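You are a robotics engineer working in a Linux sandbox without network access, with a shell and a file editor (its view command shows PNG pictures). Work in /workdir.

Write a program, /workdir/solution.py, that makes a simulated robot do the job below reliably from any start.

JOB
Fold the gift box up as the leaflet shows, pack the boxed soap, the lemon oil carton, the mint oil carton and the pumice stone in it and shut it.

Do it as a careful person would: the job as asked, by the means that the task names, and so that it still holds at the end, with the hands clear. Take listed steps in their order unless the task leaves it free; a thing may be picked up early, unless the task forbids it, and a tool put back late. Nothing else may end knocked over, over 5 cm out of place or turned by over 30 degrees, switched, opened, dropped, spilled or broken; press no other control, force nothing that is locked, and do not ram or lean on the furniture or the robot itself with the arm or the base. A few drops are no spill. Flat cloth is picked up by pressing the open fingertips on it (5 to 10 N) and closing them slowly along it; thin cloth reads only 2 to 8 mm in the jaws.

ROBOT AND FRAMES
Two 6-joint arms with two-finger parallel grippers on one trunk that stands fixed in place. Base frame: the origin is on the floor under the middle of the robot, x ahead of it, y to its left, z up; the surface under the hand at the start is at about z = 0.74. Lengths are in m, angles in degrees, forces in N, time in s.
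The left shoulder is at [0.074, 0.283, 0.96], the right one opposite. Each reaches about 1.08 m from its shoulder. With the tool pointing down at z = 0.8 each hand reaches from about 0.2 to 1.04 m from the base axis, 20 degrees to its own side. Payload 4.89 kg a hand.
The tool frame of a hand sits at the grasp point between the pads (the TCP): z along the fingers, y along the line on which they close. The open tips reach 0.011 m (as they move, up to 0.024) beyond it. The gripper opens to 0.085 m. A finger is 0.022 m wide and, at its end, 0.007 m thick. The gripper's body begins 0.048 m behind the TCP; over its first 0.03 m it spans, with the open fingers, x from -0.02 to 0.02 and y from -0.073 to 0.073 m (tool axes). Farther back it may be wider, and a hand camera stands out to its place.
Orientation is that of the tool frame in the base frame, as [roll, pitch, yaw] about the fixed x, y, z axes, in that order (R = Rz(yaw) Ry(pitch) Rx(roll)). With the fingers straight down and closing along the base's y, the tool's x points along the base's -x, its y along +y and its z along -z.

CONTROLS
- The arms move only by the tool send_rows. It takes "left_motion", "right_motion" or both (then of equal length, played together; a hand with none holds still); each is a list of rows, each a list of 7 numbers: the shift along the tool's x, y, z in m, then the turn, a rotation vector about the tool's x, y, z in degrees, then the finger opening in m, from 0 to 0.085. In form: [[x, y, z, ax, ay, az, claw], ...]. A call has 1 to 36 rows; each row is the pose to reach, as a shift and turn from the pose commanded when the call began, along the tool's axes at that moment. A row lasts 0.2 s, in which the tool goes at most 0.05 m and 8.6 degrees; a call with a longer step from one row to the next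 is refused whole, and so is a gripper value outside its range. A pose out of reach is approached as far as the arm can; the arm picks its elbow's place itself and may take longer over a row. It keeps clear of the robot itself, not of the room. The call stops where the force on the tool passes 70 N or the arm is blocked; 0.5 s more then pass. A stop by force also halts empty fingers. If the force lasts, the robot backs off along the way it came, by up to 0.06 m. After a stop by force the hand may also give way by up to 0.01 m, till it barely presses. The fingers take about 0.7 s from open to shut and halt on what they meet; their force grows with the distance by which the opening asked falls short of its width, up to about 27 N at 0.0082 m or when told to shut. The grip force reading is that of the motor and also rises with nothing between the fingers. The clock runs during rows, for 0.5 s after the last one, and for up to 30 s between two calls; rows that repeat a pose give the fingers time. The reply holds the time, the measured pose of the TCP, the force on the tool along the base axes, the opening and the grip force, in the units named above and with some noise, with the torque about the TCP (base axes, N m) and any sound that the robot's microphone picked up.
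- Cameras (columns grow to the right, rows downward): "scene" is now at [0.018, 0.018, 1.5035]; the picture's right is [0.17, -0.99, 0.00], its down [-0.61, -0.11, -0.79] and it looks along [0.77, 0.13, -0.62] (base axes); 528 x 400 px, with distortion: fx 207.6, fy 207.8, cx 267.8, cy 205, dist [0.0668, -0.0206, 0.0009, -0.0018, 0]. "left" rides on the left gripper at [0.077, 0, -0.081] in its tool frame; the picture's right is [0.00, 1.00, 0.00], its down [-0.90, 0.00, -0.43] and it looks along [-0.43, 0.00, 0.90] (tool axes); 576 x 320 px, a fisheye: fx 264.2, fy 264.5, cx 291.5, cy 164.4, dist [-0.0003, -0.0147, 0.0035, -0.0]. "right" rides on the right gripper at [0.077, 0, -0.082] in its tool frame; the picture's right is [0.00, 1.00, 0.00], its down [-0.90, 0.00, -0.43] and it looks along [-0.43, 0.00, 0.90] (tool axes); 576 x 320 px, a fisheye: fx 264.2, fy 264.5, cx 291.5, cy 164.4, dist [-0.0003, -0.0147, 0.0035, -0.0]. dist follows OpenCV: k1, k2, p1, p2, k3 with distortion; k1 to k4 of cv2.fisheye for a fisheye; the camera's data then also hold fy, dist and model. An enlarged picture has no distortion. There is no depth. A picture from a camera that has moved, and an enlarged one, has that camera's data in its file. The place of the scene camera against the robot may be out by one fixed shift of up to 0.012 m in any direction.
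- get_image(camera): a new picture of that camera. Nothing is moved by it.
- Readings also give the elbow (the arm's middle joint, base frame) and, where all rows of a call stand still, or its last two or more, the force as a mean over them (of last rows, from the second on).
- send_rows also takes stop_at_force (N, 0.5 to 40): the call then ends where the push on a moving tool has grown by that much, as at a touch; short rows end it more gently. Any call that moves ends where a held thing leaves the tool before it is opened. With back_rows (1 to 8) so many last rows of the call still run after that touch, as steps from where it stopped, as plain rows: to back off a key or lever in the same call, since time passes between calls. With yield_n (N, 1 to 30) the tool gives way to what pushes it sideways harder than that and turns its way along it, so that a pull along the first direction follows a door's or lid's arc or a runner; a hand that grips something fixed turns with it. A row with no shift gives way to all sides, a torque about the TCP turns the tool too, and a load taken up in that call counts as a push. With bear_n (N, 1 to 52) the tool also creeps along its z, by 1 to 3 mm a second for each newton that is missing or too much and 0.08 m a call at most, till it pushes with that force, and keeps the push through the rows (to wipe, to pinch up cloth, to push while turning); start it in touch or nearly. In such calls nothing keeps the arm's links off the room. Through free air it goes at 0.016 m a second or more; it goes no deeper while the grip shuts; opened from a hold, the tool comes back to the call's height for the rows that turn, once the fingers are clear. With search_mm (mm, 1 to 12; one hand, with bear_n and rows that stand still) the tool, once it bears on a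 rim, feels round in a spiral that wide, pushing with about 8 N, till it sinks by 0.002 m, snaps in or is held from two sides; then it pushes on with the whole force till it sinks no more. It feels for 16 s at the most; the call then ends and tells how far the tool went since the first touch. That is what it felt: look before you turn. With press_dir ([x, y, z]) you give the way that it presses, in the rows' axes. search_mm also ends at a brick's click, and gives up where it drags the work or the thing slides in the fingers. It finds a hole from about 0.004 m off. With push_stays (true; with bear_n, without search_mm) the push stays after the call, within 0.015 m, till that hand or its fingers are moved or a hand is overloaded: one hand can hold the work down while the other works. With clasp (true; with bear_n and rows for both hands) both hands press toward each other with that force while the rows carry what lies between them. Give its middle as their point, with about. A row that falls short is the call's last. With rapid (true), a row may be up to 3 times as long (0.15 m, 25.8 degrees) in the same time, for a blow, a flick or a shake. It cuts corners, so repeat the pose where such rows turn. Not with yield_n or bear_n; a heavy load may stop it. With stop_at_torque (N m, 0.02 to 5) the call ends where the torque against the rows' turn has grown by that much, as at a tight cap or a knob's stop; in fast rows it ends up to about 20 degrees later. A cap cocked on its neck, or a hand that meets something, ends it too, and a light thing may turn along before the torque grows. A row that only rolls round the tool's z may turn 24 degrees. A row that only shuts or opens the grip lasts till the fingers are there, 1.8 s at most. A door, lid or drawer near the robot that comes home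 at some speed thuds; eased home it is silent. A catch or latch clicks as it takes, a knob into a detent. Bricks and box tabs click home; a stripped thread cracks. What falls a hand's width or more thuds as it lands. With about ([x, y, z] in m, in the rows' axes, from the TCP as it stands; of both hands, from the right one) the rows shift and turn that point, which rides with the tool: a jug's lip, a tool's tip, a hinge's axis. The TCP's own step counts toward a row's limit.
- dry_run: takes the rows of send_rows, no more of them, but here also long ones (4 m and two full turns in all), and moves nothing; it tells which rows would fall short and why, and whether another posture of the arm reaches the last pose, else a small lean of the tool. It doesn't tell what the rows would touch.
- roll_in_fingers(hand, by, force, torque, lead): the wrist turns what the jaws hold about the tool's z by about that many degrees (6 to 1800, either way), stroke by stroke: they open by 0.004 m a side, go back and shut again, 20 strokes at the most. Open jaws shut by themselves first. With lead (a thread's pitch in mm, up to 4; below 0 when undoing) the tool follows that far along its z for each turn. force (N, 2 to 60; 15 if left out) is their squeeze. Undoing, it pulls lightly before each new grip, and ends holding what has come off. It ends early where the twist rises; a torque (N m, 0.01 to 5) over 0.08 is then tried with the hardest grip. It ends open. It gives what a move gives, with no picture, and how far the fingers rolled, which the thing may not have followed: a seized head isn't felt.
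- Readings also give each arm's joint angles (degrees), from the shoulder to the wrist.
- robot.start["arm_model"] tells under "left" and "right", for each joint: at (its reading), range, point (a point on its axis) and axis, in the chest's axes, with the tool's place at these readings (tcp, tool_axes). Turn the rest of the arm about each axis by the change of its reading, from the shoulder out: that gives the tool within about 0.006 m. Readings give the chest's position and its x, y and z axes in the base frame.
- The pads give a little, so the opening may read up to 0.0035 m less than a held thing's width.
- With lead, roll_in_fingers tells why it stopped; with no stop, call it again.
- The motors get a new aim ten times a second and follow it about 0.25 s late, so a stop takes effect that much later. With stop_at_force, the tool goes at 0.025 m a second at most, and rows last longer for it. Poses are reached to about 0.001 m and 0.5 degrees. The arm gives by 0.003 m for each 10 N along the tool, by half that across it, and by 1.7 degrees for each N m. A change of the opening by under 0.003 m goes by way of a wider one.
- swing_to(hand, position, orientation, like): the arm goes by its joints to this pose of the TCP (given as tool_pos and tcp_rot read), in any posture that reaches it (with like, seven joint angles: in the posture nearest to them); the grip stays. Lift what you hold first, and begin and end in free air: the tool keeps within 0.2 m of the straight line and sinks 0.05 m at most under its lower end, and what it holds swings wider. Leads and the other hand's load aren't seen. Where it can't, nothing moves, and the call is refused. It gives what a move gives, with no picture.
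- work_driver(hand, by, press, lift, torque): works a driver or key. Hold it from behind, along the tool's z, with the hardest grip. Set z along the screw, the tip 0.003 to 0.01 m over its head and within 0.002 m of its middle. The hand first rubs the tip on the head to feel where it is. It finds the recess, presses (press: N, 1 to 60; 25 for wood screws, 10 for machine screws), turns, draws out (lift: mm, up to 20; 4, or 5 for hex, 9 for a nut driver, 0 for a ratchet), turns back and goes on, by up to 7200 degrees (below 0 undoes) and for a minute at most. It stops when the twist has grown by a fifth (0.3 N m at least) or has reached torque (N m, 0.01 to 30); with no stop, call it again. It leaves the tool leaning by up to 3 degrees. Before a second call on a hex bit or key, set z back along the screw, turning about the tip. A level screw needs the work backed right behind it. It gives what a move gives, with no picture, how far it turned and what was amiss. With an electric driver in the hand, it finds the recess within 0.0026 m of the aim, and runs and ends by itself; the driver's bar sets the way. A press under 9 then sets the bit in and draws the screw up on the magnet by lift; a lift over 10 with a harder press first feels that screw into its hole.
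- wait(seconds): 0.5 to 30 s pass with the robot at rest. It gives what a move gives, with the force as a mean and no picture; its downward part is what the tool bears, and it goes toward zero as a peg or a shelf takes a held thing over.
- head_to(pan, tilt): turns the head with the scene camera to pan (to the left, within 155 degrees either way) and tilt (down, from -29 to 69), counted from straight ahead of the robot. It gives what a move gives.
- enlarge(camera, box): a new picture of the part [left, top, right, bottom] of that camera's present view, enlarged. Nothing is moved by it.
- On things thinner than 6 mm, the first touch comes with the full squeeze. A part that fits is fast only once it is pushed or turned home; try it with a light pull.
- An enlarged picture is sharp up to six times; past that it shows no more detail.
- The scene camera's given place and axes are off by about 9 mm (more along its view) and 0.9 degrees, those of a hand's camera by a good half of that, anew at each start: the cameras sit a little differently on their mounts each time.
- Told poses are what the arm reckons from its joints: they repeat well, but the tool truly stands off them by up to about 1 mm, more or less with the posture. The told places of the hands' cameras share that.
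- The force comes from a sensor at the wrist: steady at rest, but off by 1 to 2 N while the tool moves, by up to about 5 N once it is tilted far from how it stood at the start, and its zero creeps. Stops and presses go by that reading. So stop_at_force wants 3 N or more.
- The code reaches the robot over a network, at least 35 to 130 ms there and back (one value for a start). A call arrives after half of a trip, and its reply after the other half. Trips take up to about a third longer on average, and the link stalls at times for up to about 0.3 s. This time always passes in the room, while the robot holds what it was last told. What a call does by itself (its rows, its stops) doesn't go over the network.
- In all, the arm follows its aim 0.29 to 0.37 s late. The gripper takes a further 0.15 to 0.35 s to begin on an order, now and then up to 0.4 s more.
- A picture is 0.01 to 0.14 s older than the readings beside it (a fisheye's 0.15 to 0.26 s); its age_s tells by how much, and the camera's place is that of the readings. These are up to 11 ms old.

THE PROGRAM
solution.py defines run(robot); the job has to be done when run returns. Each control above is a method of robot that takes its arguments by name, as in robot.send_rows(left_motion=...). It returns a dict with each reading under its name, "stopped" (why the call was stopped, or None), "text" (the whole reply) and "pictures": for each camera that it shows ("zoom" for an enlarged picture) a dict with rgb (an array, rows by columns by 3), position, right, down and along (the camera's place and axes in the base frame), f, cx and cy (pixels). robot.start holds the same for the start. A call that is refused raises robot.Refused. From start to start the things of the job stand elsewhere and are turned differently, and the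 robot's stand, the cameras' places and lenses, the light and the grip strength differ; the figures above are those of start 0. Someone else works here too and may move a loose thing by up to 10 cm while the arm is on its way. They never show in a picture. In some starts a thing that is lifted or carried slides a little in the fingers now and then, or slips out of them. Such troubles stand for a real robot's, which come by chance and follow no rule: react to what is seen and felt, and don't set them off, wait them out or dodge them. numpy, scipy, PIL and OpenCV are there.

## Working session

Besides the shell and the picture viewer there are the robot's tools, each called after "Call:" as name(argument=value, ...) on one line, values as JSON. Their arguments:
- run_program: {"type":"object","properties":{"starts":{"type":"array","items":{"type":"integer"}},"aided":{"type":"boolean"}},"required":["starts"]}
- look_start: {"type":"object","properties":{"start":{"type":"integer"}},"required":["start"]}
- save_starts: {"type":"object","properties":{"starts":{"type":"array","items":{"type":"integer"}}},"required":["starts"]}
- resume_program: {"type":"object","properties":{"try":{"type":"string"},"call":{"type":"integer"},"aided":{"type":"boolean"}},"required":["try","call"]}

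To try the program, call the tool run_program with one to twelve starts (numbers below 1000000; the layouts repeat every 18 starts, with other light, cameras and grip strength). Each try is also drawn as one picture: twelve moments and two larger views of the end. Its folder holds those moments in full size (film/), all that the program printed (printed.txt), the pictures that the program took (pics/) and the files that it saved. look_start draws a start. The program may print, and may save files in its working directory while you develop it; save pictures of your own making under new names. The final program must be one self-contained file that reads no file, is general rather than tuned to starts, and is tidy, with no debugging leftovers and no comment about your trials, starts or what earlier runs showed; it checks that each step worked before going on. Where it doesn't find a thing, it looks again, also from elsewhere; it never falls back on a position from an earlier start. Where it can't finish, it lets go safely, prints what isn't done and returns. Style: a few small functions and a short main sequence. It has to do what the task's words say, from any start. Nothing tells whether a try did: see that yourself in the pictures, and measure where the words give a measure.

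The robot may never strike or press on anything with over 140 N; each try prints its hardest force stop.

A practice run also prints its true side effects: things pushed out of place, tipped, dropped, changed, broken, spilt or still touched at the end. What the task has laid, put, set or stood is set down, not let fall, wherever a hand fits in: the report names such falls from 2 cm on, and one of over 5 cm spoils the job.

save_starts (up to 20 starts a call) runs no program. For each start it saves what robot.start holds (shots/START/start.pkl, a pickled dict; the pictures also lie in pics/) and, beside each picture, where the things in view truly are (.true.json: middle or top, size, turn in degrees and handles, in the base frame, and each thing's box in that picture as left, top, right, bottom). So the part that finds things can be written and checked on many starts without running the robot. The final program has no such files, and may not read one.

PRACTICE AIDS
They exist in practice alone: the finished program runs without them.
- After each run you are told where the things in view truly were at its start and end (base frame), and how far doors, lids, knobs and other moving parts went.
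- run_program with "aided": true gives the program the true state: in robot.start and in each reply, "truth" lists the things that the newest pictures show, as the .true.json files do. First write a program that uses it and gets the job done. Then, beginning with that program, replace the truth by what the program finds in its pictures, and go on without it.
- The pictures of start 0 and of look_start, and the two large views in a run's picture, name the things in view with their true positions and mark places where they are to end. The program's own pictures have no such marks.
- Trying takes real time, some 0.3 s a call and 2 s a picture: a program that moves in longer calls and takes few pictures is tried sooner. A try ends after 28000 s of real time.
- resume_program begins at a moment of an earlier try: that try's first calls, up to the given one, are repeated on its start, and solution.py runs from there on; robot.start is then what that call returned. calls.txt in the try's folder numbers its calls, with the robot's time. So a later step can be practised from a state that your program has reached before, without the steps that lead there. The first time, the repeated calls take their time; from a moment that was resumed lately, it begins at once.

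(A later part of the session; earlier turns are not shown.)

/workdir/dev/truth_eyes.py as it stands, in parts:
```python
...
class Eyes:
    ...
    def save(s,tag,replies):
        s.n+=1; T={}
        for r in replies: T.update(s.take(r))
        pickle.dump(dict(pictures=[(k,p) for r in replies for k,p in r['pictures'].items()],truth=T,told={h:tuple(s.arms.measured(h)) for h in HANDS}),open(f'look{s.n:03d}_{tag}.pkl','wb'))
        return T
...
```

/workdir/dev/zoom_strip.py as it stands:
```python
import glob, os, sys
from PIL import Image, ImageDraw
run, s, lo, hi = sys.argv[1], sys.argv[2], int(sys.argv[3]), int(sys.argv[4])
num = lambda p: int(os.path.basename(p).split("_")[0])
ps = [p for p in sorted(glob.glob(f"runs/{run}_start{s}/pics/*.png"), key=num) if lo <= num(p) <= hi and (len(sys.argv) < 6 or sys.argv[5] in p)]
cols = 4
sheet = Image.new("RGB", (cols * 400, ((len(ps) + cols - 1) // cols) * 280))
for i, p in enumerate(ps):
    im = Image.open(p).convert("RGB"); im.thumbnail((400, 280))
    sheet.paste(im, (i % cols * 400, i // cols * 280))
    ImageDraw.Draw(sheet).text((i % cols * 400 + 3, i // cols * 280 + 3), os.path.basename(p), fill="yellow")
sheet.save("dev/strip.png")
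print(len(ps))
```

```bash
cd /workdir; ls runs/067_start97/film; sed -n '355,407p' runs/067_start97/calls.txt | tr '\n' ';'; echo; ls runs/067_start97/pics | grep png | tail -24 | tr '\n' ' '; python3 dev/zoom_strip.py 067 97 405 470
```

```text
00_0s.png
01_33s.png
02_71s.png
03_134s.png
04_198s.png
05_282s.png
06_402s.png
07_579s.png
08_798s.png
09_941s.png
10_1044s.png
11_1054s.png
355 953.7 s send_rows;356 955.2 s send_rows;357 956.3 s send_rows;358 961.2 s send_rows;359 962.9 s send_rows;360 964.6 s send_rows;361 966.0 s send_rows;362 967.7 s send_rows;363 969.0 s send_rows;364 969.9 s send_rows;365 971.2 s send_rows;366 972.9 s send_rows;367 975.5 s wait;368 978.0 s send_rows;369 982.7 s send_rows;370 985.6 s send_rows;371 985.7 s get_image;372 985.9 s get_image;373 986.0 s enlarge;374 990.0 s send_rows;375 994.3 s send_rows;376 994.4 s enlarge;377 996.3 s send_rows;378 997.6 s send_rows;379 1005.5 s send_rows;380 1007.8 s send_rows;381 1009.9 s send_rows;382 1011.4 s send_rows;383 1012.6 s send_rows;384 1017.5 s send_rows;385 1019.2 s send_rows;386 1020.9 s send_rows;387 1022.6 s send_rows;388 1023.9 s send_rows;389 1024.7 s send_rows;390 1025.8 s send_rows;391 1026.9 s send_rows;392 1029.5 s wait;393 1032.0 s send_rows;394 1036.7 s send_rows;395 1039.8 s send_rows;396 1039.9 s get_image;397 1040.0 s get_image;398 1040.1 s enlarge;399 1041.1 s get_image;400 1043.4 s enlarge;401 1044.3 s get_image;402 1046.4 s enlarge;403 1047.5 s get_image;404 1049.5 s enlarge;405 1050.2 s get_image;406 1053.0 s send_rows;407 1054.2 s send_rows;
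373_zoom.png 375_zoom.png 382_left.png 383_right.png 384_zoom.png 386_zoom.png 392_left.png 393_right.png 394_zoom.png 397_zoom.png 419_left.png 420_right.png 421_zoom.png 425_zoom.png 445_left.png 446_right.png 447_zoom.png 448_scene.png 449_zoom.png 450_scene.png 451_zoom.png 452_scene.png 453_zoom.png 454_scene.png 14
```

View /workdir/dev/strip.png

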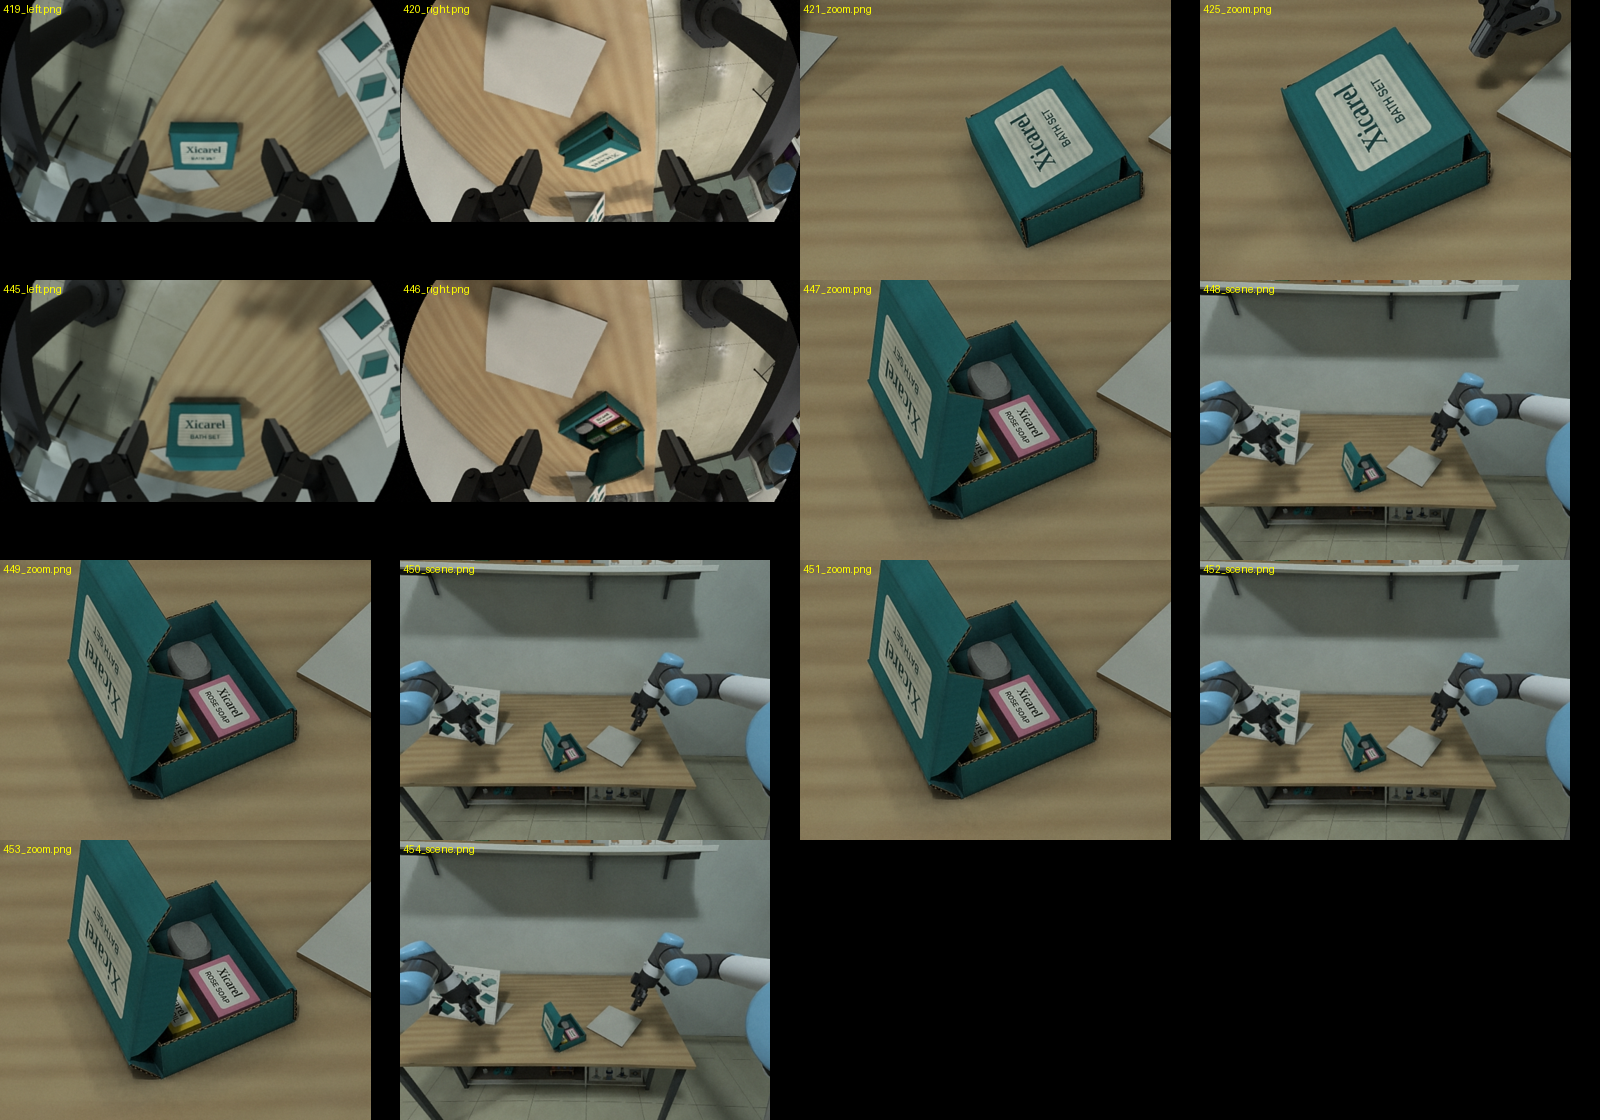

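```bash
cd /workdir && grep -n "def lid_paths" -B45 -A25 src/b_paths.py; grep -n "def is_shut" -A8 src/*.py; cat dev/res.sh dev/trace.py dev/opt.py dev/build.sh
```

```text
100-    frames = fold({**FLAT, "back": back, "lid": lid, "flap": flap})
101-    return frames["lid"], frames["flap"]
102-
103-
104-def wall_grip(s, lean, tilt):
105-    """Pinching a side wall near its back end, with the tray tipped about the back crease by `tilt`."""
106-    hinge, axes = np.array([0, 71.6, CARD / 2]), turn(X, -tilt)
107-    return Frame(hinge - axes @ hinge + Z * min(tilt / 30, 1), axes)(pose((92.5 * s, 42, 28), down(-90, lean)))
108-
109-
110-def edge_grip(name, slant, back, angle):
111-    """Pinching a wing or the flap aslant by its free edge, at these angles of the back wall and of itself."""
112-    along = -heading(slant)
113-    flat = panel_frame(name)(pose((22, 0, CARD / 2), np.column_stack([np.cross(Z, along), Z, along])))
114-    return fold({**FLAT, "back": back, name: angle})[name](flat)
115-
116-
117-def short_of(grip):
118-    return backed(opened(grip, 30), 60)
119-
120-
121-def lid_push(back, lid, distance, lean, width=70.0):
122-    """The upper of two open fingers on the lid's outer face, this far from its crease."""
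123-    point = lid_frames(back, lid)[0]((0, 114.5 + distance, 0))
124-    return edge_pose(point, down(180, lean, 90), width, (0, -width / 2, 0))
125-
126-
127-def lid_straddle(lid, width, backing=(0, 72.0, 36.0)):
128-    """One finger on the lid and the other behind the back wall."""
129-    frame = lid_frames(90, lid)[0]
130-    offset, along = backing - frame((0, 114.5, 0)), frame.axes[:, 1]
131-    distance = offset @ along + np.sqrt(width ** 2 - offset @ offset + (offset @ along) ** 2)
132-    span = along * distance - offset
133-    return lid_push(90, lid, distance, np.degrees(np.arctan2(span[2], -span[1])), width)
134-
135-
136-def front_push(point, lean):
137-    """Shut fingers that lean out over the front, with their leading edge on a point."""
138-    return edge_pose(point, down(-90, lean), 0, (-FINGER_HALF, 0, 0))
139-
140-
141-def flap_push(lid, flap, radius, gap=0.0):
142-    return front_push(lid_frames(90, lid, flap)[1]((0, 247.5 + radius, -gap)), 18)
143-
144-
145:def lid_paths():
146-    """The way in under the resting lid, and the push that takes it over the box."""
147-    behind = pose((0, 300, 70), down(180, 60, 90), 70)
148-    over = [lid_push(*at) for at in ((36, 0, 120, 60), (50, 0, 115, 60), (70, 3, 110, 58),
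149-                                     (88, 6, 100, 55), (90, 15, 75, 52), (90, 25, 62, 50))]
150-    return [raised(behind, 50), behind], over + [lid_straddle(lid, 70) for lid in (40, 50, 58, 62)]
src/f_steps.py:18:def is_shut(least, job):
src/f_steps.py-19-    """Whether the lid is down, with neither the flap nor a wing left outside."""
src/f_steps.py-20-    tucked = all(view.excess(job.box, job.shape) < 600 for view in job.views)
src/f_steps.py-21-    return tucked and job.shape["back"] + job.shape["lid"] > least
src/f_steps.py-22-
src/f_steps.py-23-
src/f_steps.py-24-def is_packed(name, job):
src/f_steps.py-25-    """Whether one of the goods has been set down in its slot and shows inside the box's walls."""
src/f_steps.py-26-    if np.linalg.norm(job.box.inverse()(job.goods[name].origin)[:2] - GOODS[name].slot) > 15:
#!/bin/bash
# usage: res.sh runs/X/NNN_state.pkl [more files]
cd /workdir; p=$1; shift
python3 -c "
import sys,zlib,base64,os
print('STATE=%r'%base64.b64encode(zlib.compress(open('$p','rb').read())).decode())
print('N0=%d'%int(os.environ.get('N0',os.path.basename('$p')[:3])))" > /tmp/state.py
dev/build.sh dev/opt.py /tmp/state.py dev/resume.py "$@" dev/trace.py

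def _trace():
    import pickle, time, traceback, os
    G=globals(); T={}; fresh={}; N=[G.get('N0',0)]; t0=time.time(); J=G['JOBS']=[]; LIMIT=G.get('LIMIT',1900); MAXFAIL=G.get('MAXFAIL',3); fails=[0]
    TN={'front':'front wall','rim':'wall top','inner':'inner wall','back':'back wall','lid':'lid','flap':'lid flap'}
    for s in HANDS: TN.update({f'{s} side':f'{s} side',f'{s} front ear':f'{s} front ear',f'{s} back ear':f'{s} back ear',f'{s} wing':f'{s} lid wing'})
    ab=lambda n:''.join(w[0] for w in n.split()) if ' ' in n else n[:3]
    tp=lambda t:np.array([t['centre'][0]*1000,t['centre'][1]*1000,t['yaw']])
    log=open('log.txt','w'); f=lambda a:' '.join('%.1f'%x for x in a)
    def P(*a): print(*a,file=log,flush=True)
    G['P']=P
    def say(*a): P('!!',*a); print(*a) if 'Stopped' in str(a) or 'The box is' in str(a) else 0
    class Proxy:
        def __init__(s,r): s.r,s.start,s.Refused=r,r.start,r.Refused
        def __getattr__(s,k):
            def call(**a):
                if time.time()-t0>LIMIT: P('TIME LIMIT'); raise SystemExit
                r=getattr(s.r,k)(**a); N[0]+=1
                for t in r.get('truth',[]): T[t['name']]=fresh[t['name']]=t
                if 'reach' in r.get('text',''): P('TEXT',r['text'][:500].replace('\n',' | '))
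                if k=='send_rows':
                    h=[h for h in HANDS if h+'_motion' in a]
                    if J and J[0].box:
                        A=J[0].arms; old=A.reply; A.reply=r; B=J[0].box
                        P(f"     #{N[0]} {r['t']:.0f}s n{len(a[h[0]+'_motion'])}",*[f"{x[0]} {f(B.inverse()(A.measured(x).tip))} w{A.width(x):.1f} F {f(A.force(x)@B.axes)}" for x in h],(r['stopped'] or '')[:110],r.get('heard') or '',
                          ' '.join(f"{ab(n)}={t['now']:.0f}" for n in J[1:] and J[1].result or () for t in r.get('truth',[]) if t['name']=='gift box '+TN[n]),*['box '+f(B.inverse()(np.array(t['centre'])*1000-Z*741)) for t in r.get('truth',[]) if t['name']=='gift box' and G.get('BOXLOG')]); A.reply=old
                return r
            return call
    def wrap_(cls,name,after=None,before=None):
        o=getattr(cls,name)
        def w(self,*a,**k):
            if before: before(self,*a)
            r=o(self,*a,**k)
            if after: after(self,r,*a)
            return r
        setattr(cls,name,w)
    def err(box): return f(difference(tp(T['gift box']),place_of(box))) if 'gift box' in T else ''
    def dump(tag,job,views,**k):
        pickle.dump(dict(views=[(v.camera,v.lens,v.arms) for v in views],errors=job.eyes.errors,gains=job.eyes.gains,box=place_of(job.box),shape=dict(job.shape),truth=dict(T),**k),open(f'{N[0]:03d}_{tag}.pkl','wb'))
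    def state(job):
        return dict(errors=job.eyes.errors,gains=job.eyes.gains,box=place_of(job.box),shape=dict(job.shape),wide=(job.eyes.wide.lens,job.eyes.wide.arms),room=(job.room.normal[:2],job.room.offset,np.array(job.room.obstacles.data)),goods={n:(g.origin,g.axes) for n,g in job.goods.items()},widths={h:job.arms.told[h].width for h in HANDS})
    def looked(job,r,*a):
        P(f"  look #{N[0]} at",f(place_of(job.box)),'err',err(job.box),'fit %.2f'%fit_box(job.views,job.box,job.shape)[2],' '.join(f"{ab(n)}={x:.0f}/{fresh.get('gift box '+TN[n],{}).get('now',np.nan):.0f}" for n,x in job.shape.items() if abs(x)>2))
        dump('look',job,job.views,before=a[0] if a else None); fresh.clear()
    wrap_(Job,'look',looked)
    wrap_(Job,'confirm',lambda job,r:P('  confirmed err',err(job.box)))
    sg=search_good; SC=[]
    def sg_(*a): r=sg(*a); SC.append(r[0]); return r
    G['search_good']=sg_
    def good(job,r,name,view,half):
        d=difference(tp(T[name]),place_of(job.goods[name])) if name in T else np.zeros(3); d[2]=wrap(d[2],180)
        P('  good',name,view.camera,r,np.round(SC,2),'err',f(d),'z',job.goods[name].origin[2]); SC.clear(); dump('good',job,[view],name=name,at=job.goods[name].origin)
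    wrap_(Job,'find_good',good)
    def cal(e,r,views,box): P('  calibrated err',err(r[0]),'fit %.2f'%r[1],{k:f(v) for k,v in e.errors.items()}); dump('cal',J[0],views+[e.wide])
    wrap_(Eyes,'calibrate',cal)
    wrap_(Job,'survey',before=lambda job:J.append(job),after=lambda job,r:P('  room',round(bearing(job.room.normal)),round(job.room.offset),len(job.room.obstacles.data)))
    def att(job,step):
        c=job.room.choose(step,job.box); h=''; J[1:]=[step]
        if c.helper is not None:
            z=-step.helpers.axes[c.helper,0][:,2]; h=f'{f(step.helpers.tip[c.helper,0,:2])} to {bearing(z):.0f} lean {np.degrees(np.arccos(z[2])):.0f}'
        P(f'== #{N[0]} real {time.time()-t0:.0f} cpu {time.process_time():.0f}',step.name,'%.0f'%c.margin,c.hand,c.lead,h)
        pickle.dump(dict(state(job),step=step.name),open(f'{N[0]:03d}_state.pkl','wb'))
        if G.get('STOP_AT') and step.name.startswith(G['STOP_AT']): raise SystemExit
        fails[0]+=J[2:3]==[] and last[0]==step.name; last[0]=step.name
        if fails[0]>MAXFAIL: P('TOO MANY FAILS'); raise SystemExit
    last=[None]; wrap_(Job,'attempt',before=att)
    wrap_(Room,'work_place',lambda room,r,*a:P(f'  goal cpu {time.process_time():.0f}',f(r[0]),np.round(r[1])))
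    ps=plan_slide
    def plan(job,goal):
        r=ps(job,goal); P('  slide',r[0],f(r[1].tip),'toward',f(goal),'to',f(place_of(r[2][-1]))); return r
    G['plan_slide']=plan
    real_print=print
    def pr(*a,**k):
        if k: return real_print(*a,**k)
        P('!!',*a); real_print(str(' '.join(map(str,a)))[:110])
    G['print']=pr
    r0=run
    def run_(robot):
        try: r0(Proxy(robot))
        except SystemExit: pass
        except Exception: P(traceback.format_exc()); real_print(traceback.format_exc()[-400:])
        real_print('last:',last[0],'real %.0f'%(time.time()-t0))
    G['run']=run_
_trace()
LIMIT=2600
MAXFAIL=3
BOXLOG=1
#!/bin/bash
# usage: build.sh [extra dev files]; vision file from $EYES
cd /workdir; cat src/a_*.py src/b_*.py src/c_*.py src/d_*.py src/e_*.py src/f_*.py ${EYES:-src/g_*.py} src/h_*.py "$@" > solution.py; python3 -m py_compile solution.py && rm -rf __pycache__; python3 dev/names.py; wc -l solution.py
```

```bash
cd /workdir && python3 -c "
from PIL import Image
p='runs/067_start97/pics/'
a=Image.open(p+'425_zoom.png').convert('RGB'); b=Image.open(p+'420_right.png').convert('RGB'); c=Image.open(p+'397_zoom.png').convert('RGB')
print(a.size,b.size)
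b=b.crop((210,140,370,270)).resize((800,650),Image.LANCZOS)
a=a.resize((800,int(800*a.size[1]/a.size[0])),Image.LANCZOS); c=c.resize((800,int(800*c.size[1]/c.size[0])),Image.LANCZOS)
d=Image.open('runs/067_start97/film/09_941s.png').convert('RGB'); d=d.resize((800,int(800*d.size[1]/d.size[0])))
s=Image.new('RGB',(1600,1260)); s.paste(a,(0,0)); s.paste(b,(800,0)); s.paste(c,(0,650)); s.paste(d,(800,650)); s.save('dev/strip.png')"; cat dev/resume.py; cat dev/v.py; cat src/f_steps.py; sed -n 1,75p src/a_geometry.py
```

```text
(528, 399) (576, 320)

def restore(robot):
    import pickle, base64, zlib
    S=pickle.loads(zlib.decompress(base64.b64decode(STATE)))
    first=robot.wait(seconds=0.5); first['pictures']={'scene':S['wide'][0]}
    robot.start=first
    job=Job(robot); e=job.eyes
    e.errors,e.gains=S['errors'],S['gains']
    e.wide=View('scene',S['wide'][0],e.errors['scene'],e.gains['scene'],S['wide'][1])
    job.room=Room(*S['room']); job.box=on_table(*S['box']); job.shape=S['shape']
    job.goods={n:Frame(*g) for n,g in S['goods'].items()}
    for h in HANDS:
        job.arms.told[h]=job.arms.told[h]._replace(width=globals().get('WIDTHS',S['widths'])[h]); job.arms.told[h]=job.arms.measured(h)
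    job.note_things(); JOBS.append(job)
    steps=list_steps(job); names=[s.name for s in steps]
    return job,steps[names.index(globals().get('RENAME',{}).get(S['step'],S['step'])):]
def run(robot):
    job,steps=restore(robot)
    if 'experiment' in globals():
        JOBS[1:]=[steps[0]]
        return experiment(job,steps)
    try:
        while steps:
            job.do_next(steps); steps.pop(0)
        print("The box is done")
    except (Trouble, robot.Refused) as trouble: print(f"Stopped: {trouble}")
import os; os.environ['OMP_NUM_THREADS']='1'; os.environ['OPENBLAS_NUM_THREADS']='1'
import glob,pickle,json,time,sys
for f in sorted(glob.glob('/workdir/src/*.py')): exec(compile(open(f).read(),f,'exec'))
from PIL import Image
np.set_printoptions(precision=1,suppress=True,linewidth=170)
def shot(i):
    s=pickle.load(open(f'/workdir/shots/{i}/start.pkl','rb'))
    T={t['name']:t for c in ('scene','left','right') for t in json.load(open(f'/workdir/shots/{i}/pics/000_{c}.true.json'))['things']}
    class R: start=s
    return s,T,Arms(R)
def tplace(t): return np.array([t['centre'][0]*1000,t['centre'][1]*1000,t['yaw']])
def sheet(ims,nc,path='/workdir/dev/o.png',scale=1):
    ims=[cv2.resize(np.uint8(np.clip(m,0,255)),None,fx=scale,fy=scale,interpolation=cv2.INTER_AREA if scale<1 else cv2.INTER_NEAREST) for m in ims]
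    h=max(m.shape[0] for m in ims); w=max(m.shape[1] for m in ims); W=Image.new('RGB',(w*nc,h*((len(ims)+nc-1)//nc)))
    for i,m in enumerate(ims): W.paste(Image.fromarray(m),(w*(i%nc),h*(i//nc)))
    W.save(path)
def load(p):
    d=pickle.load(open(p,'rb')); d['V']=[View(c,l,d['errors'][c],d['gains'].get(c,1),a) for c,l,a in d['views']]; return d


# ---------------------------------------------------------------- the steps of the job

FLOOR_SPOTS = [(x, y, CARD) for x in (0, -35, 35) for y in (0, 32, -25)]
FLOOR_SUPPORT = np.array([(x, y, 0) for x in (-80, 80) for y in (-66, 66)], float)
BACK_SUPPORT = np.vstack([FLOOR_SUPPORT, [(-80, 120, 0), (80, 120, 0)]])


def stands(name, least, job):
    return job.shape[name] >= least


def is_locked(job):
    return job.arms.heard.count("click") >= 2


def is_shut(least, job):
    """Whether the lid is down, with neither the flap nor a wing left outside."""
    tucked = all(view.excess(job.box, job.shape) < 600 for view in job.views)
    return tucked and job.shape["back"] + job.shape["lid"] > least


def is_packed(name, job):
    """Whether one of the goods has been set down in its slot and shows inside the box's walls."""
    if np.linalg.norm(job.box.inverse()(job.goods[name].origin)[:2] - GOODS[name].slot) > 15:
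        return False
    for view in job.views:
        rgb, clear, points = view.plan_view(job.box.origin + Z * (CARD + GOODS[name].size[2]), 130, 1.5)
        inside = (abs(job.box.inverse()(points)[..., :2]) < [84, 60]).all(-1)
        if np.sum(is_good(rgb, name) & clear & inside) > 150:
            return True
    return False


class Steps(list):
    """Steps in their order, and the shape that they leave the box in."""

    def __init__(self):
        super().__init__()
        self.shape = dict(FLAT)

    def add(self, name, action, check, result, leads, passing=None, helpers=None, support=FLOOR_SUPPORT, hands=HANDS):
        """With the crease angles that a step is `passing` through, the other hand pins the floor clear of them."""
        if passing:
            helpers = holds(FLOOR_SPOTS, [self.shape, {**self.shape, **passing}, {**self.shape, **result}])
        self.shape.update(result)
        self.append(Step(name, action, check, result, stack(leads), helpers, support, hands))

    def add_fold(self, name, action, leads, top, rest, least):
        """A fold that is bent to `top`, springs back to about `rest` and has to keep at `least`."""
        self.add(f"fold the {name}", action, partial(stands, name, least), {name: rest}, leads, {name: top})

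    def add_crease(self, name, length, top, push, rest, least):
        start = corner_at(length + 8, 0, 1, yaw=SKEW)
        keys = [raised(start, 75), start, *carry_path(length, length, 0)[5::5], push_pose(length, top)]
        leads = both_ways([panel_frame(name)(at) for at in keys])
        self.add_fold(name, partial(crease, name, length, top, *push), leads, top, rest, least)

    def add_edge(self, name, slants, strokes, rest, least):
        tops, _, ends = zip(*strokes)
        paths = [[edge_grip(name, slant, self.shape["back"], angle) for slant, start, top in zip(way, (0, *ends), tops)
                  for angle in np.linspace(start, top, 4)] for way in slants]
        leads = [way for path in paths for way in both_ways([short_of(path[0]), *path])]
        self.add_fold(name, partial(fold_edge, name, slants, strokes), leads, tops[-1], rest, least)


def add_tray(steps):
    for side in HANDS:
        steps.add_crease(f"{side} side", 43.3, 143, (11, 13), 86, 78)
    for (s, side), (t, end) in itertools.product(((1, "right"), (-1, "left")), ((-1, "front"), (1, "back"))):
        approach, push, bend, _ = ear_paths(s, t)
        leads = both_ways([*approach, push[-1], bend[3], bend[-1]])
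        steps.add_fold(f"{side} {end} ear", partial(fold_ear, s, t), leads, 150, 86, 65)
    steps.add_crease("front", 92, 92, (0, 0), 45, 30)
    approach, rise, over, lower = roll_paths()
    steps.add("roll the inner wall in", roll_in, is_locked,
              {"front": 89, "rim": 86, "inner": 93, "left side": 89, "right side": 89},
              both_ways([approach[0], rise[-1], over[-1], lower[2], lower[-1]]), {"front": 90, "rim": 80})


def add_lid(steps):
    wall_grips = [partial(wall_grip, s, lean) for lean in (45, 30, 60) for s in (-1, 1)]
    leads = [way for grip in wall_grips for way in both_ways([short_of(grip(0)), *map(grip, (0, 30, 60, 90))])]
    steps.add("raise the back wall", partial(raise_back, wall_grips), partial(stands, "back", 28), {"back": 39},
              leads, support=BACK_SUPPORT)
    for side, s in SIDES.items():
        slants = [(s * first, s * second) for second in (10, 22) for first in (30, 45, 60)]
        steps.add_edge(f"{side} wing", slants, [(100, 1, 55), (148, 6, 89)], 87, 80)
    steps.add_edge("flap", [(0,), (30,), (-30,), (45,), (-45,)], [(95, 2, 55)], 50, 35)


def add_packing(steps, job):
    for name in GOODS:
        hand = nearer(job.goods[name].origin)
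        leads = [stack([slot(raised(grip, height)) for height in (0, 70)])
                 for grip in [at for _, at in picks(job, name, hand)] or grips(name) for slot in slot_frames(name)]
        steps.add(f"pack the {name}", partial(pack, name), partial(is_packed, name), {}, leads, hands=[hand])


def add_shutting(steps):
    approach, over = lid_paths()
    closed = {"back": 88, "lid": 92, "flap": 86}
    tucks = both_ways([front_push((0, -74, 38), 35), flap_push(60, 35, 29, 20), flap_push(80, 108, 16)])
    steps.add("shut the box", shut, partial(is_shut, 166), closed,
              both_ways([*approach, over[2], over[5], lid_straddle(90, 61)]), helpers=stack(tucks))
    steps.add("press the lid home", press_lid, partial(is_shut, 176.5), closed,
              [way for at in LID_PRESSES for way in both_ways([raised(at, 60), at])])


def list_steps(job):
    """The steps, in the leaflet's order."""
    steps = Steps()
    add_tray(steps)
    add_lid(steps)
    add_packing(steps, job)
    add_shutting(steps)
    return steps
"""Fold a flat mailer box, pack four goods in it and shut it, with two arms.

Lengths are in mm, angles in degrees.  The world frame is the robot's base frame
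with z counted from the table top.  The box frame lies in the middle of the box's
floor, with x along the front wall and y toward the lid.
"""
import itertools
import re
from collections import namedtuple
from contextlib import suppress
from functools import cached_property, partial

import cv2
import numpy as np
from scipy import ndimage
from scipy.signal import correlate
from scipy.spatial import cKDTree
from scipy.spatial.transform import Rotation

HANDS = ("left", "right")
SIDES = {"left": -1, "right": 1}
TABLE = 740.0
CARD = 2.7
X, Y, Z = np.eye(3)


class Trouble(Exception):
    """A step did not go as planned."""


# ---------------------------------------------------------------- geometry

# A hand's pose: the middle between its finger tips, its axes and its opening.
Pose = namedtuple("Pose", "tip axes width")


def cos(angle):
    return np.cos(np.radians(angle))


def sin(angle):
    return np.sin(np.radians(angle))


def bearing(vector):
    return np.degrees(np.arctan2(vector[1], vector[0]))


def wrap(angle, period=360):
    return (angle + period / 2) % period - period / 2


def heading(angle):
    return np.array([cos(angle), sin(angle), 0.0])


def unit(vectors):
    return vectors / np.linalg.norm(vectors, axis=-1, keepdims=True)


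def turn(axis, angle):
    return cv2.Rodrigues(np.radians(np.asarray(axis, float) * angle))[0]


def down(yaw, lean=0.0, toward=None):
    """Axes of a hand that points down with its x along yaw and then leans over."""
    toward = yaw if toward is None else toward
    return turn(heading(toward + 90), lean) @ turn(Z, yaw) @ np.diag([1.0, -1.0, -1.0])


def pose(tip, axes, width=0.0):
    return Pose(np.array(tip, float), axes, width)


def edge_pose(point, axes, width, edge):
```

View /workdir/dev/strip.png

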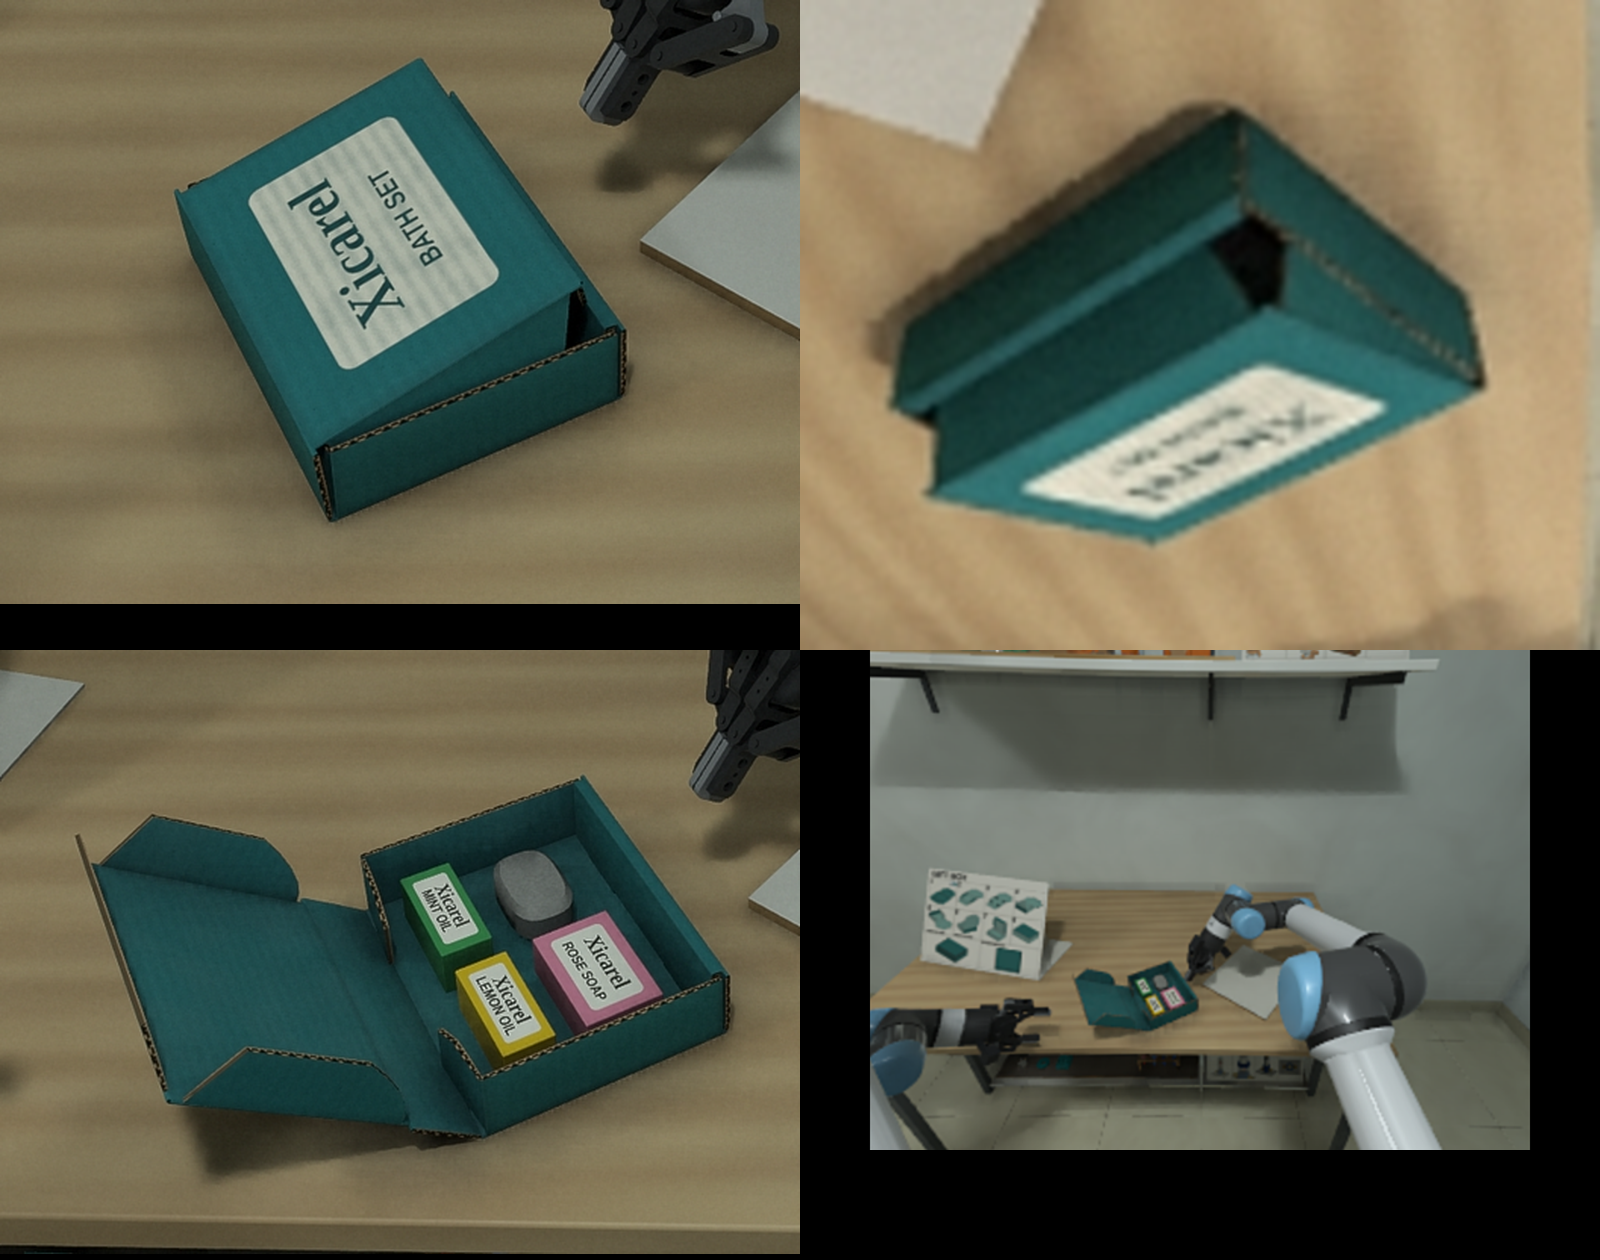

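```bash
cd /workdir && for d in runs/063_start* runs/065_start*; do echo -n "$d: "; awk '/== .*shut the box/{f=1} f&&/look #/{print; exit}' $d/log.txt | grep -o 'fit [0-9.]*\|bac=[^ ]*\|lid=[^ ]*\|fla=[^ ]*' | tr '\n' ' '; grep -c '== .*shut the box' $d/log.txt; done; d=$(ls -d runs/065_start* | head -3 | tail -1); awk '/== .*shut the box/{f=1} f' $d/log.txt | cut -c1-190
```

```text
runs/063_start54: fit 0.99 bac=87/nan lid=90/nan fla=86/nan 1
runs/063_start55: fit 0.98 bac=87/nan lid=91/nan fla=86/nan 1
runs/063_start56: fit 0.98 bac=89/nan lid=89/nan fla=86/nan 1
runs/063_start57: fit 0.99 bac=88/nan lid=90/nan fla=86/nan 1
runs/063_start58: fit 0.99 bac=87/nan lid=90/nan fla=86/nan 1
runs/063_start59: fit 0.98 bac=87/nan lid=90/nan fla=86/nan 1
runs/063_start60: fit 0.99 bac=87/nan lid=91/nan fla=86/nan 1
runs/063_start61: fit 0.95 bac=87/nan lid=91/nan fla=86/nan 1
runs/063_start62: fit 0.98 bac=86/nan lid=91/nan fla=86/nan 1
runs/063_start63: fit 0.95 bac=87/nan lid=91/nan fla=86/nan 1
runs/063_start64: fit 0.99 bac=87/nan lid=91/nan fla=86/nan 1
runs/063_start65: fit 0.98 bac=87/nan lid=91/nan fla=86/nan 1
runs/065_start24: 1
runs/065_start25: fit 0.99 bac=87/87 lid=90/92 fla=86/88 1
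runs/065_start27: 0
runs/065_start29: fit 0.95 bac=88/87 lid=91/92 fla=86/88 1
runs/065_start30: fit 0.95 bac=87/87 lid=91/91 fla=86/88 1
runs/065_start34: 0
runs/065_start35: fit 0.96 bac=86/87 lid=92/92 fla=86/87 1
runs/065_start38: fit 0.99 bac=86/87 lid=91/91 fla=86/88 1
runs/065_start39: fit 0.98 bac=87/87 lid=91/92 fla=86/88 1
runs/065_start40: fit 0.96 bac=86/87 lid=92/92 fla=86/87 1
runs/065_start41: fit 0.99 bac=87/87 lid=90/91 fla=86/88 1
runs/065_start49: 0
```

```bash
cd /workdir && grep -n "LID_PRESSES" src/*.py | head -3; grep -n "class Hand" -A75 src/d_motion.py; grep -n "def fit_box" -A50 src/g_vision.py
```

```text
src/b_paths.py:8:LID_PRESSES = [edge_pose((0, -65, 46), down(toward, lean), 0, (FINGER_HALF * (lean > 0), 0, 0))
src/e_actions.py:152:    at = LID_PRESSES[hand.way // 2]
src/f_steps.py:108:              [way for at in LID_PRESSES for way in both_ways([raised(at, 60), at])])
118:class Hand:
119-    """One arm, commanded in some frame.  In the odd ways of a step its fingers are swapped."""
120-
121-    def __init__(self, arms, name, frame, way=0):
122-        self.arms, self.name, self.frame, self.way, self.flip = arms, name, frame, way, way % 2
123-
124-    def within(self, frame):
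125-        return Hand(self.arms, self.name, self.frame(frame), self.way)
126-
127-    def world(self, path):
128-        return [self.frame(flipped(at) if self.flip else at) for at in path]
129-
130-    def local(self, at):
131-        return self.frame.inverse()(flipped(at) if self.flip else at)
132-
133-    def where(self):
134-        return self.local(self.arms.measured(self.name))
135-
136-    def force(self):
137-        return self.arms.force(self.name) @ self.frame.axes
138-
139-    def go(self, path, stride, **options):
140-        return self.arms.move({self.name: self.world(path)}, stride, **options)
141-
142-    def fly(self, path, stride=20, **options):
143-        """A move that ends in free air."""
144-        self.go(path, stride, **options)
145-        self.arms.settle(self.name)
146-
147-    def travel(self, at, **options):
148-        self.arms.travel(self.name, *self.world([at]), **options)
149-
150-    def hover(self, at):
151-        """Travels to where a straight way leads down to a pose."""
152-        self.arms.travel(self.name, withdrawn(self.name, *self.world([at])))
153-
154-    def touch(self, at, stride, newtons=3):
155-        """Goes toward a pose and tells whether something stopped it."""
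156-        return self.go([at], stride, stop_at_force=newtons)
157-
158-    def press(self, direction, newtons, seconds, **options):
159-        still = [self.arms.told[self.name]] * round(5 * seconds)
160-        self.arms.press(self.name, self.frame.axes @ direction, newtons, still, **options)
161-
162-    def grip(self, width):
163-        """Sets the opening, with the TCP kept still, and returns what it then reads."""
164-        at = self.arms.told[self.name]
165-        at = pose(tcp(at) + at.axes[:, 2] * tip_length(width), at.axes, width)
166-        self.arms.move({self.name: [at] * 5}, 20)
167-        return self.arms.width(self.name)
168-
169-
170-def sweep(hand, stops):
171-    """Poses from stop to stop, with the last joint turning evenly and so within its range."""
172-    path = []
173-    for start, end in zip(stops, stops[1:]):
174-        rolls = posture(hand, stack([start, end])).roll
175-        tilt = np.degrees(np.linalg.norm(end.axes[:, 2] - start.axes[:, 2]))
176-        count = int(max(np.linalg.norm(end.tip - start.tip) / 36, (np.ptp(rolls) + tilt) / 7)) + 1
177-        for part in np.arange(1, count + 1) / count:
178-            def mix(first, second):
179-                return first + part * (second - first)
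180-            path.append(rolled_to(hand, mix(start.tip, end.tip), unit(mix(start.axes[:, 2], end.axes[:, 2])),
181-                                  mix(*rolls), mix(start.width, end.width)))
182-    return path
183-
184-
185-def free_way(hand, start, end, things, other_balls, wanted):
186-    """A path through the air that keeps clear of the things, the table and the other arm."""
187-    def clearance(poses):
188-        slack, _, balls = posture(hand, poses)
189-        return np.min([slack + 5, gaps(balls, things).min(1), gap_between(other_balls, balls),
190-                       (balls[..., 2] - BALL_RADII).min(1)], axis=0)
191-
192-    at_ends = clearance(stack([start, end]))
193-    random, tried = np.random.default_rng(0), []
191:def fit_box(views, box, shape, height_doubt=0.001):
192-    """The box's place and crease angles, and the part of its contour that fits."""
193-    def model(values):
194-        return Frame(values[:3], turn(Z, values[3])), {**shape, **dict(zip(bent, values[4:]))}
195-    bent = [name for name, angle in shape.items() if abs(angle) > 3 or "ear" in name and shape[PANELS[name].parent] > 3]
196-    values, fitting = fit_card(views, model, [*box.origin, place_of(box)[2], *(shape[name] for name in bent)],
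197-                               [20, 20, height_doubt, 8] + [4] * len(bent), (8, 4, 2, 1, 1))
198-    return *model(values), fitting
199-
200-
201-def ear_angle(views, box, shape, name):
202-    """An ear's angle, told by its cut edges, since its outline mostly lies against other card."""
203-    outline, angles = OUTLINES[name] + Z * CARD / 2, np.arange(-12, 112, 3)
204-    edge = outline[(abs(outline[:, 1]) > 80) & (abs(outline[:, 0]) > 100)]
205-    scores = [sum(sample(view.edges, view.project(box(fold({**shape, name: angle})[name](edge)))).mean()
206-                  for view in views) for angle in angles]
207-    return angles[np.argmax(scores)]
208-
209-
210-def search_box(view, shape, around=np.zeros(3), half=1400):
211-    """The rough place of the box anywhere in a part of a view, or None."""
212-    _, _, points = view.plan_view(around, half, 6)
213-    pixels = np.float32(view.project(points))
214-    ahead = view.place.inverse()(points)[..., 2] > 0.6 * np.linalg.norm(points - view.place.origin, axis=-1)
215-
216-    def laid_flat(mask):
217-        return (cv2.remap(np.uint8(mask), pixels, None, cv2.INTER_NEAREST) > 0) & ahead
218-
219-    def centred(blob, yaw):
220-        middle = points[blob].mean(0)
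221-        drawn = points[laid_flat(view.silhouette(on_table(*middle[:2], yaw), shape))]
222-        return on_table(*(2 * middle - np.vstack([middle, drawn]).mean(0))[:2], yaw)
223-
224-    def fitted(box):
225-        """The camera's distance may be out, so the box may seem to hover; it is then set down along the sight."""
226-        for _ in range(3):
227-            box, _, fitting = fit_box([view], box, shape, 20)
228-        sight = box.origin - view.place.origin
229-        return fitting, on_table(*(box.origin - sight * box.origin[2] / sight[2])[:2], place_of(box)[2])
230-
231-    mismatch = partial(view.mismatch, shape=shape)
232-    guesses = [min((centred(blob, yaw) for yaw in range(first, first + 60, 10)), key=mismatch)
233-               for blob in blobs(morph(laid_flat(view.card), cv2.MORPH_OPEN, 3))[:2] for first in range(0, 360, 60)]
234-    fits = map(fitted, sorted(guesses, key=mismatch)[:6])
235-    found = [(mismatch(box) * (1.2 - fitting), box) for fitting, box in fits if fitting > 0.75]
236-    return min(found, key=lambda option: option[0], default=(0, None))[1]
237-
238-
239-def whole_board(hidden, eye):
240-    """Points all over the board, corners included, from the points of the table that its top hides."""
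241-    top = (hidden + (eye - hidden) * BOARD / eye[2]) * [1, 1, 0]
```

```bash
cd /workdir && sed -n '340,356p' runs/067_start97/calls.txt | tr '\n' ';'; echo; sed -n '324,336p' runs/066_start69/calls.txt | tr '\n' ';'; echo; sed -n 1,116p src/d_motion.py; grep -n "^GOODS" -B3 -A8 src/*.py; grep -n '"flap"' src/a_geometry.py
```

```text
340 915.5 s send_rows;341 917.8 s send_rows;342 920.1 s send_rows;343 922.2 s send_rows;344 928.9 s send_rows;345 929.1 s get_image;346 929.2 s get_image;347 929.3 s enlarge;348 932.7 s send_rows;349 937.0 s send_rows;350 937.1 s enlarge;351 939.3 s send_rows;352 941.4 s send_rows;353 949.3 s send_rows;354 951.6 s send_rows;355 953.7 s send_rows;356 955.2 s send_rows;
324 876.8 s send_rows;325 878.9 s send_rows;326 881.1 s send_rows;327 885.7 s send_rows;328 885.7 s get_image;329 885.8 s get_image;330 885.9 s enlarge;331 889.1 s send_rows;332 892.7 s send_rows;333 892.7 s enlarge;334 894.7 s send_rows;335 896.0 s send_rows;336 904.0 s send_rows;


# ---------------------------------------------------------------- moving the arms

NOTCH = 3.4


def between(start, end, part):
    twist = Rotation.from_matrix(start.axes.T @ end.axes).as_rotvec()
    return Pose(start.tip + part * (end.tip - start.tip), start.axes @ Rotation.from_rotvec(part * twist).as_matrix(),
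                start.width + part * (end.width - start.width))


def tcp(at):
    return at.tip - at.axes[:, 2] * tip_length(at.width)


def rows_needed(start, end, stride):
    shift = max(np.linalg.norm(end.tip - start.tip), np.linalg.norm(tcp(end) - tcp(start)))
    twist = np.degrees(Rotation.from_matrix(start.axes.T @ end.axes).magnitude())
    return max(1, int(np.ceil(max(shift / stride, twist / min(8, 2 * stride)) - 1e-6)))


def row(start, end):
    """One row for the robot.  The opening goes in notches, since the gripper makes a detour for a finer step."""
    twist = Rotation.from_matrix(start.axes.T @ end.axes).as_rotvec(degrees=True)
    shift = (tcp(end) - tcp(start)) @ start.axes / 1000
    return [float(value) for value in (*shift, *twist, np.clip(round(end.width / NOTCH) * NOTCH, 0, 85) / 1000)]


class Arms:
    """Sends paths to the robot and keeps track of the poses it has been told."""

    def __init__(self, robot):
        self.robot, self.reply, self.heard = robot, robot.start, ""
        self.things = cKDTree([(0, 0, -TABLE)])
        self.told = {hand: pose(Z, None, min(85, self.width(hand))) for hand in HANDS}
        self.told = {hand: self.measured(hand) for hand in HANDS}

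    def width(self, hand):
        return 1000 * self.reply[f"{hand}_width"]

    def holds(self, hand):
        return self.width(hand) > self.told[hand].width + NOTCH * 0.6

    def force(self, hand):
        return np.array(self.reply.get(f"{hand}_mean force") or self.reply[f"{hand}_ft_force"])

    def measured(self, hand):
        axes = Rotation.from_euler("xyz", self.reply[f"{hand}_tcp_rot"], degrees=True).as_matrix()
        width = self.told[hand].width
        return pose(1000 * np.array(self.reply[f"{hand}_tool_pos"]) - Z * TABLE + axes[:, 2] * tip_length(width),
                    axes, width)

    def lag(self, hand):
        return np.linalg.norm(self.measured(hand).tip - self.told[hand].tip)

    def wait(self, seconds):
        self.reply = self.robot.wait(seconds=seconds)

    def move(self, paths, stride, carrying=False, **options):
        """Plays equally long paths, at most `stride` mm a row.  Tells whether a touch ended them."""
        rows, last = {hand: [] for hand in paths}, dict(self.told)
        for ends in zip(*paths.values()):
            count = max(rows_needed(last[hand], end, stride) for hand, end in zip(paths, ends))
            for hand, end in zip(paths, ends):
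                rows[hand] += [between(last[hand], end, part / count) for part in range(1, count + 1)]
                last[hand] = end
        while all(rows.values()):
            sent = {hand: rest[:36] for hand, rest in rows.items()}
            self.reply = self.robot.send_rows(**options, **{
                f"{hand}_motion": [row(self.told[hand], at) for at in part] for hand, part in sent.items()})
            self.heard += str(self.reply.get("heard") or "")
            self.told.update({hand: part[-1] for hand, part in sent.items()})
            stopped = self.reply["stopped"]
            if stopped:
                return self.after_stop(stopped, rows, stride, carrying, options)
            if "out of reach" in self.reply["text"] and max(map(self.lag, paths)) > 8:
                self.told = {hand: self.measured(hand) for hand in HANDS}
                raise Trouble("a pose was out of reach")
            rows = {hand: rest[36:] for hand, rest in rows.items()}
        return False

    def after_stop(self, stopped, rows, stride, carrying, options):
        """Card that slides off the fingers also stops a call; then the rest of it is played."""
        done = re.search(r"row (\d+)", stopped)
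        done = int(done.group(1)) if done else 1
        for hand, rest in rows.items():
            self.told[hand] = rest[min(done, len(rest)) - 1]
        self.told = {hand: self.measured(hand) for hand in HANDS}
        if "as was asked" in stopped:
            return True
        if carrying or "left the tool" not in stopped:
            raise Trouble(stopped)
        return self.move({hand: rest[min(done, len(rest) - 1):] for hand, rest in rows.items()}, stride, **options)

    def press(self, hand, direction, newtons, path, stride=20, **options):
        """Pushes with a set force all along a path."""
        self.move({hand: path}, stride, bear_n=newtons,
                  press_dir=[float(value) for value in direction @ self.told[hand].axes], **options)
        self.told[hand] = self.measured(hand)

    def settle(self, hand):
        """In free air, where a hand follows its orders, takes out what pressing has added to them."""
        self.told[hand] = between(self.told[hand], self.measured(hand), 0.9 if self.lag(hand) > 1.5 else 0.3)

    def balls(self, hand):
        return posture(hand, self.told[hand]).balls

    def travel(self, hand, end, carrying=False):
        """Draws a hand back from among the things, then goes round them and the other arm."""
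        start = withdrawn(hand, self.told[hand]) if self.told[hand].tip[2] < 60 else self.told[hand]
        path = free_way(hand, start, end, self.things, self.balls(other(hand)), 35 if carrying else 18)
        self.move({hand: [between(self.told[hand], start, 0.3), start] + path}, 24 if carrying else 45, carrying)
        self.settle(hand)

src/a_geometry.py-202-
src/a_geometry.py-203-BOARD = 9.0
src/a_geometry.py-204-Good = namedtuple("Good", "size rounding bulge slot")
src/a_geometry.py:205:GOODS = {
src/a_geometry.py-206-    "boxed soap": Good((72, 46, 26), 2, 0, (-37, -19)),
src/a_geometry.py-207-    "lemon oil carton": Good((68, 30, 30), 2, 0, (-41, 34)),
src/a_geometry.py-208-    "mint oil carton": Good((68, 30, 30), 2, 0, (41, 34)),
src/a_geometry.py-209-    "pumice stone": Good((58, 38, 23), 15, 4, (43, -19)),
src/a_geometry.py-210-}
src/a_geometry.py-211-
src/a_geometry.py-212-
src/a_geometry.py-213-def block_points(size):
146:        "flap": Panel("lid", (0, 247.5), 90, mirrored([(82, 247.5), (70, 282)])),
```

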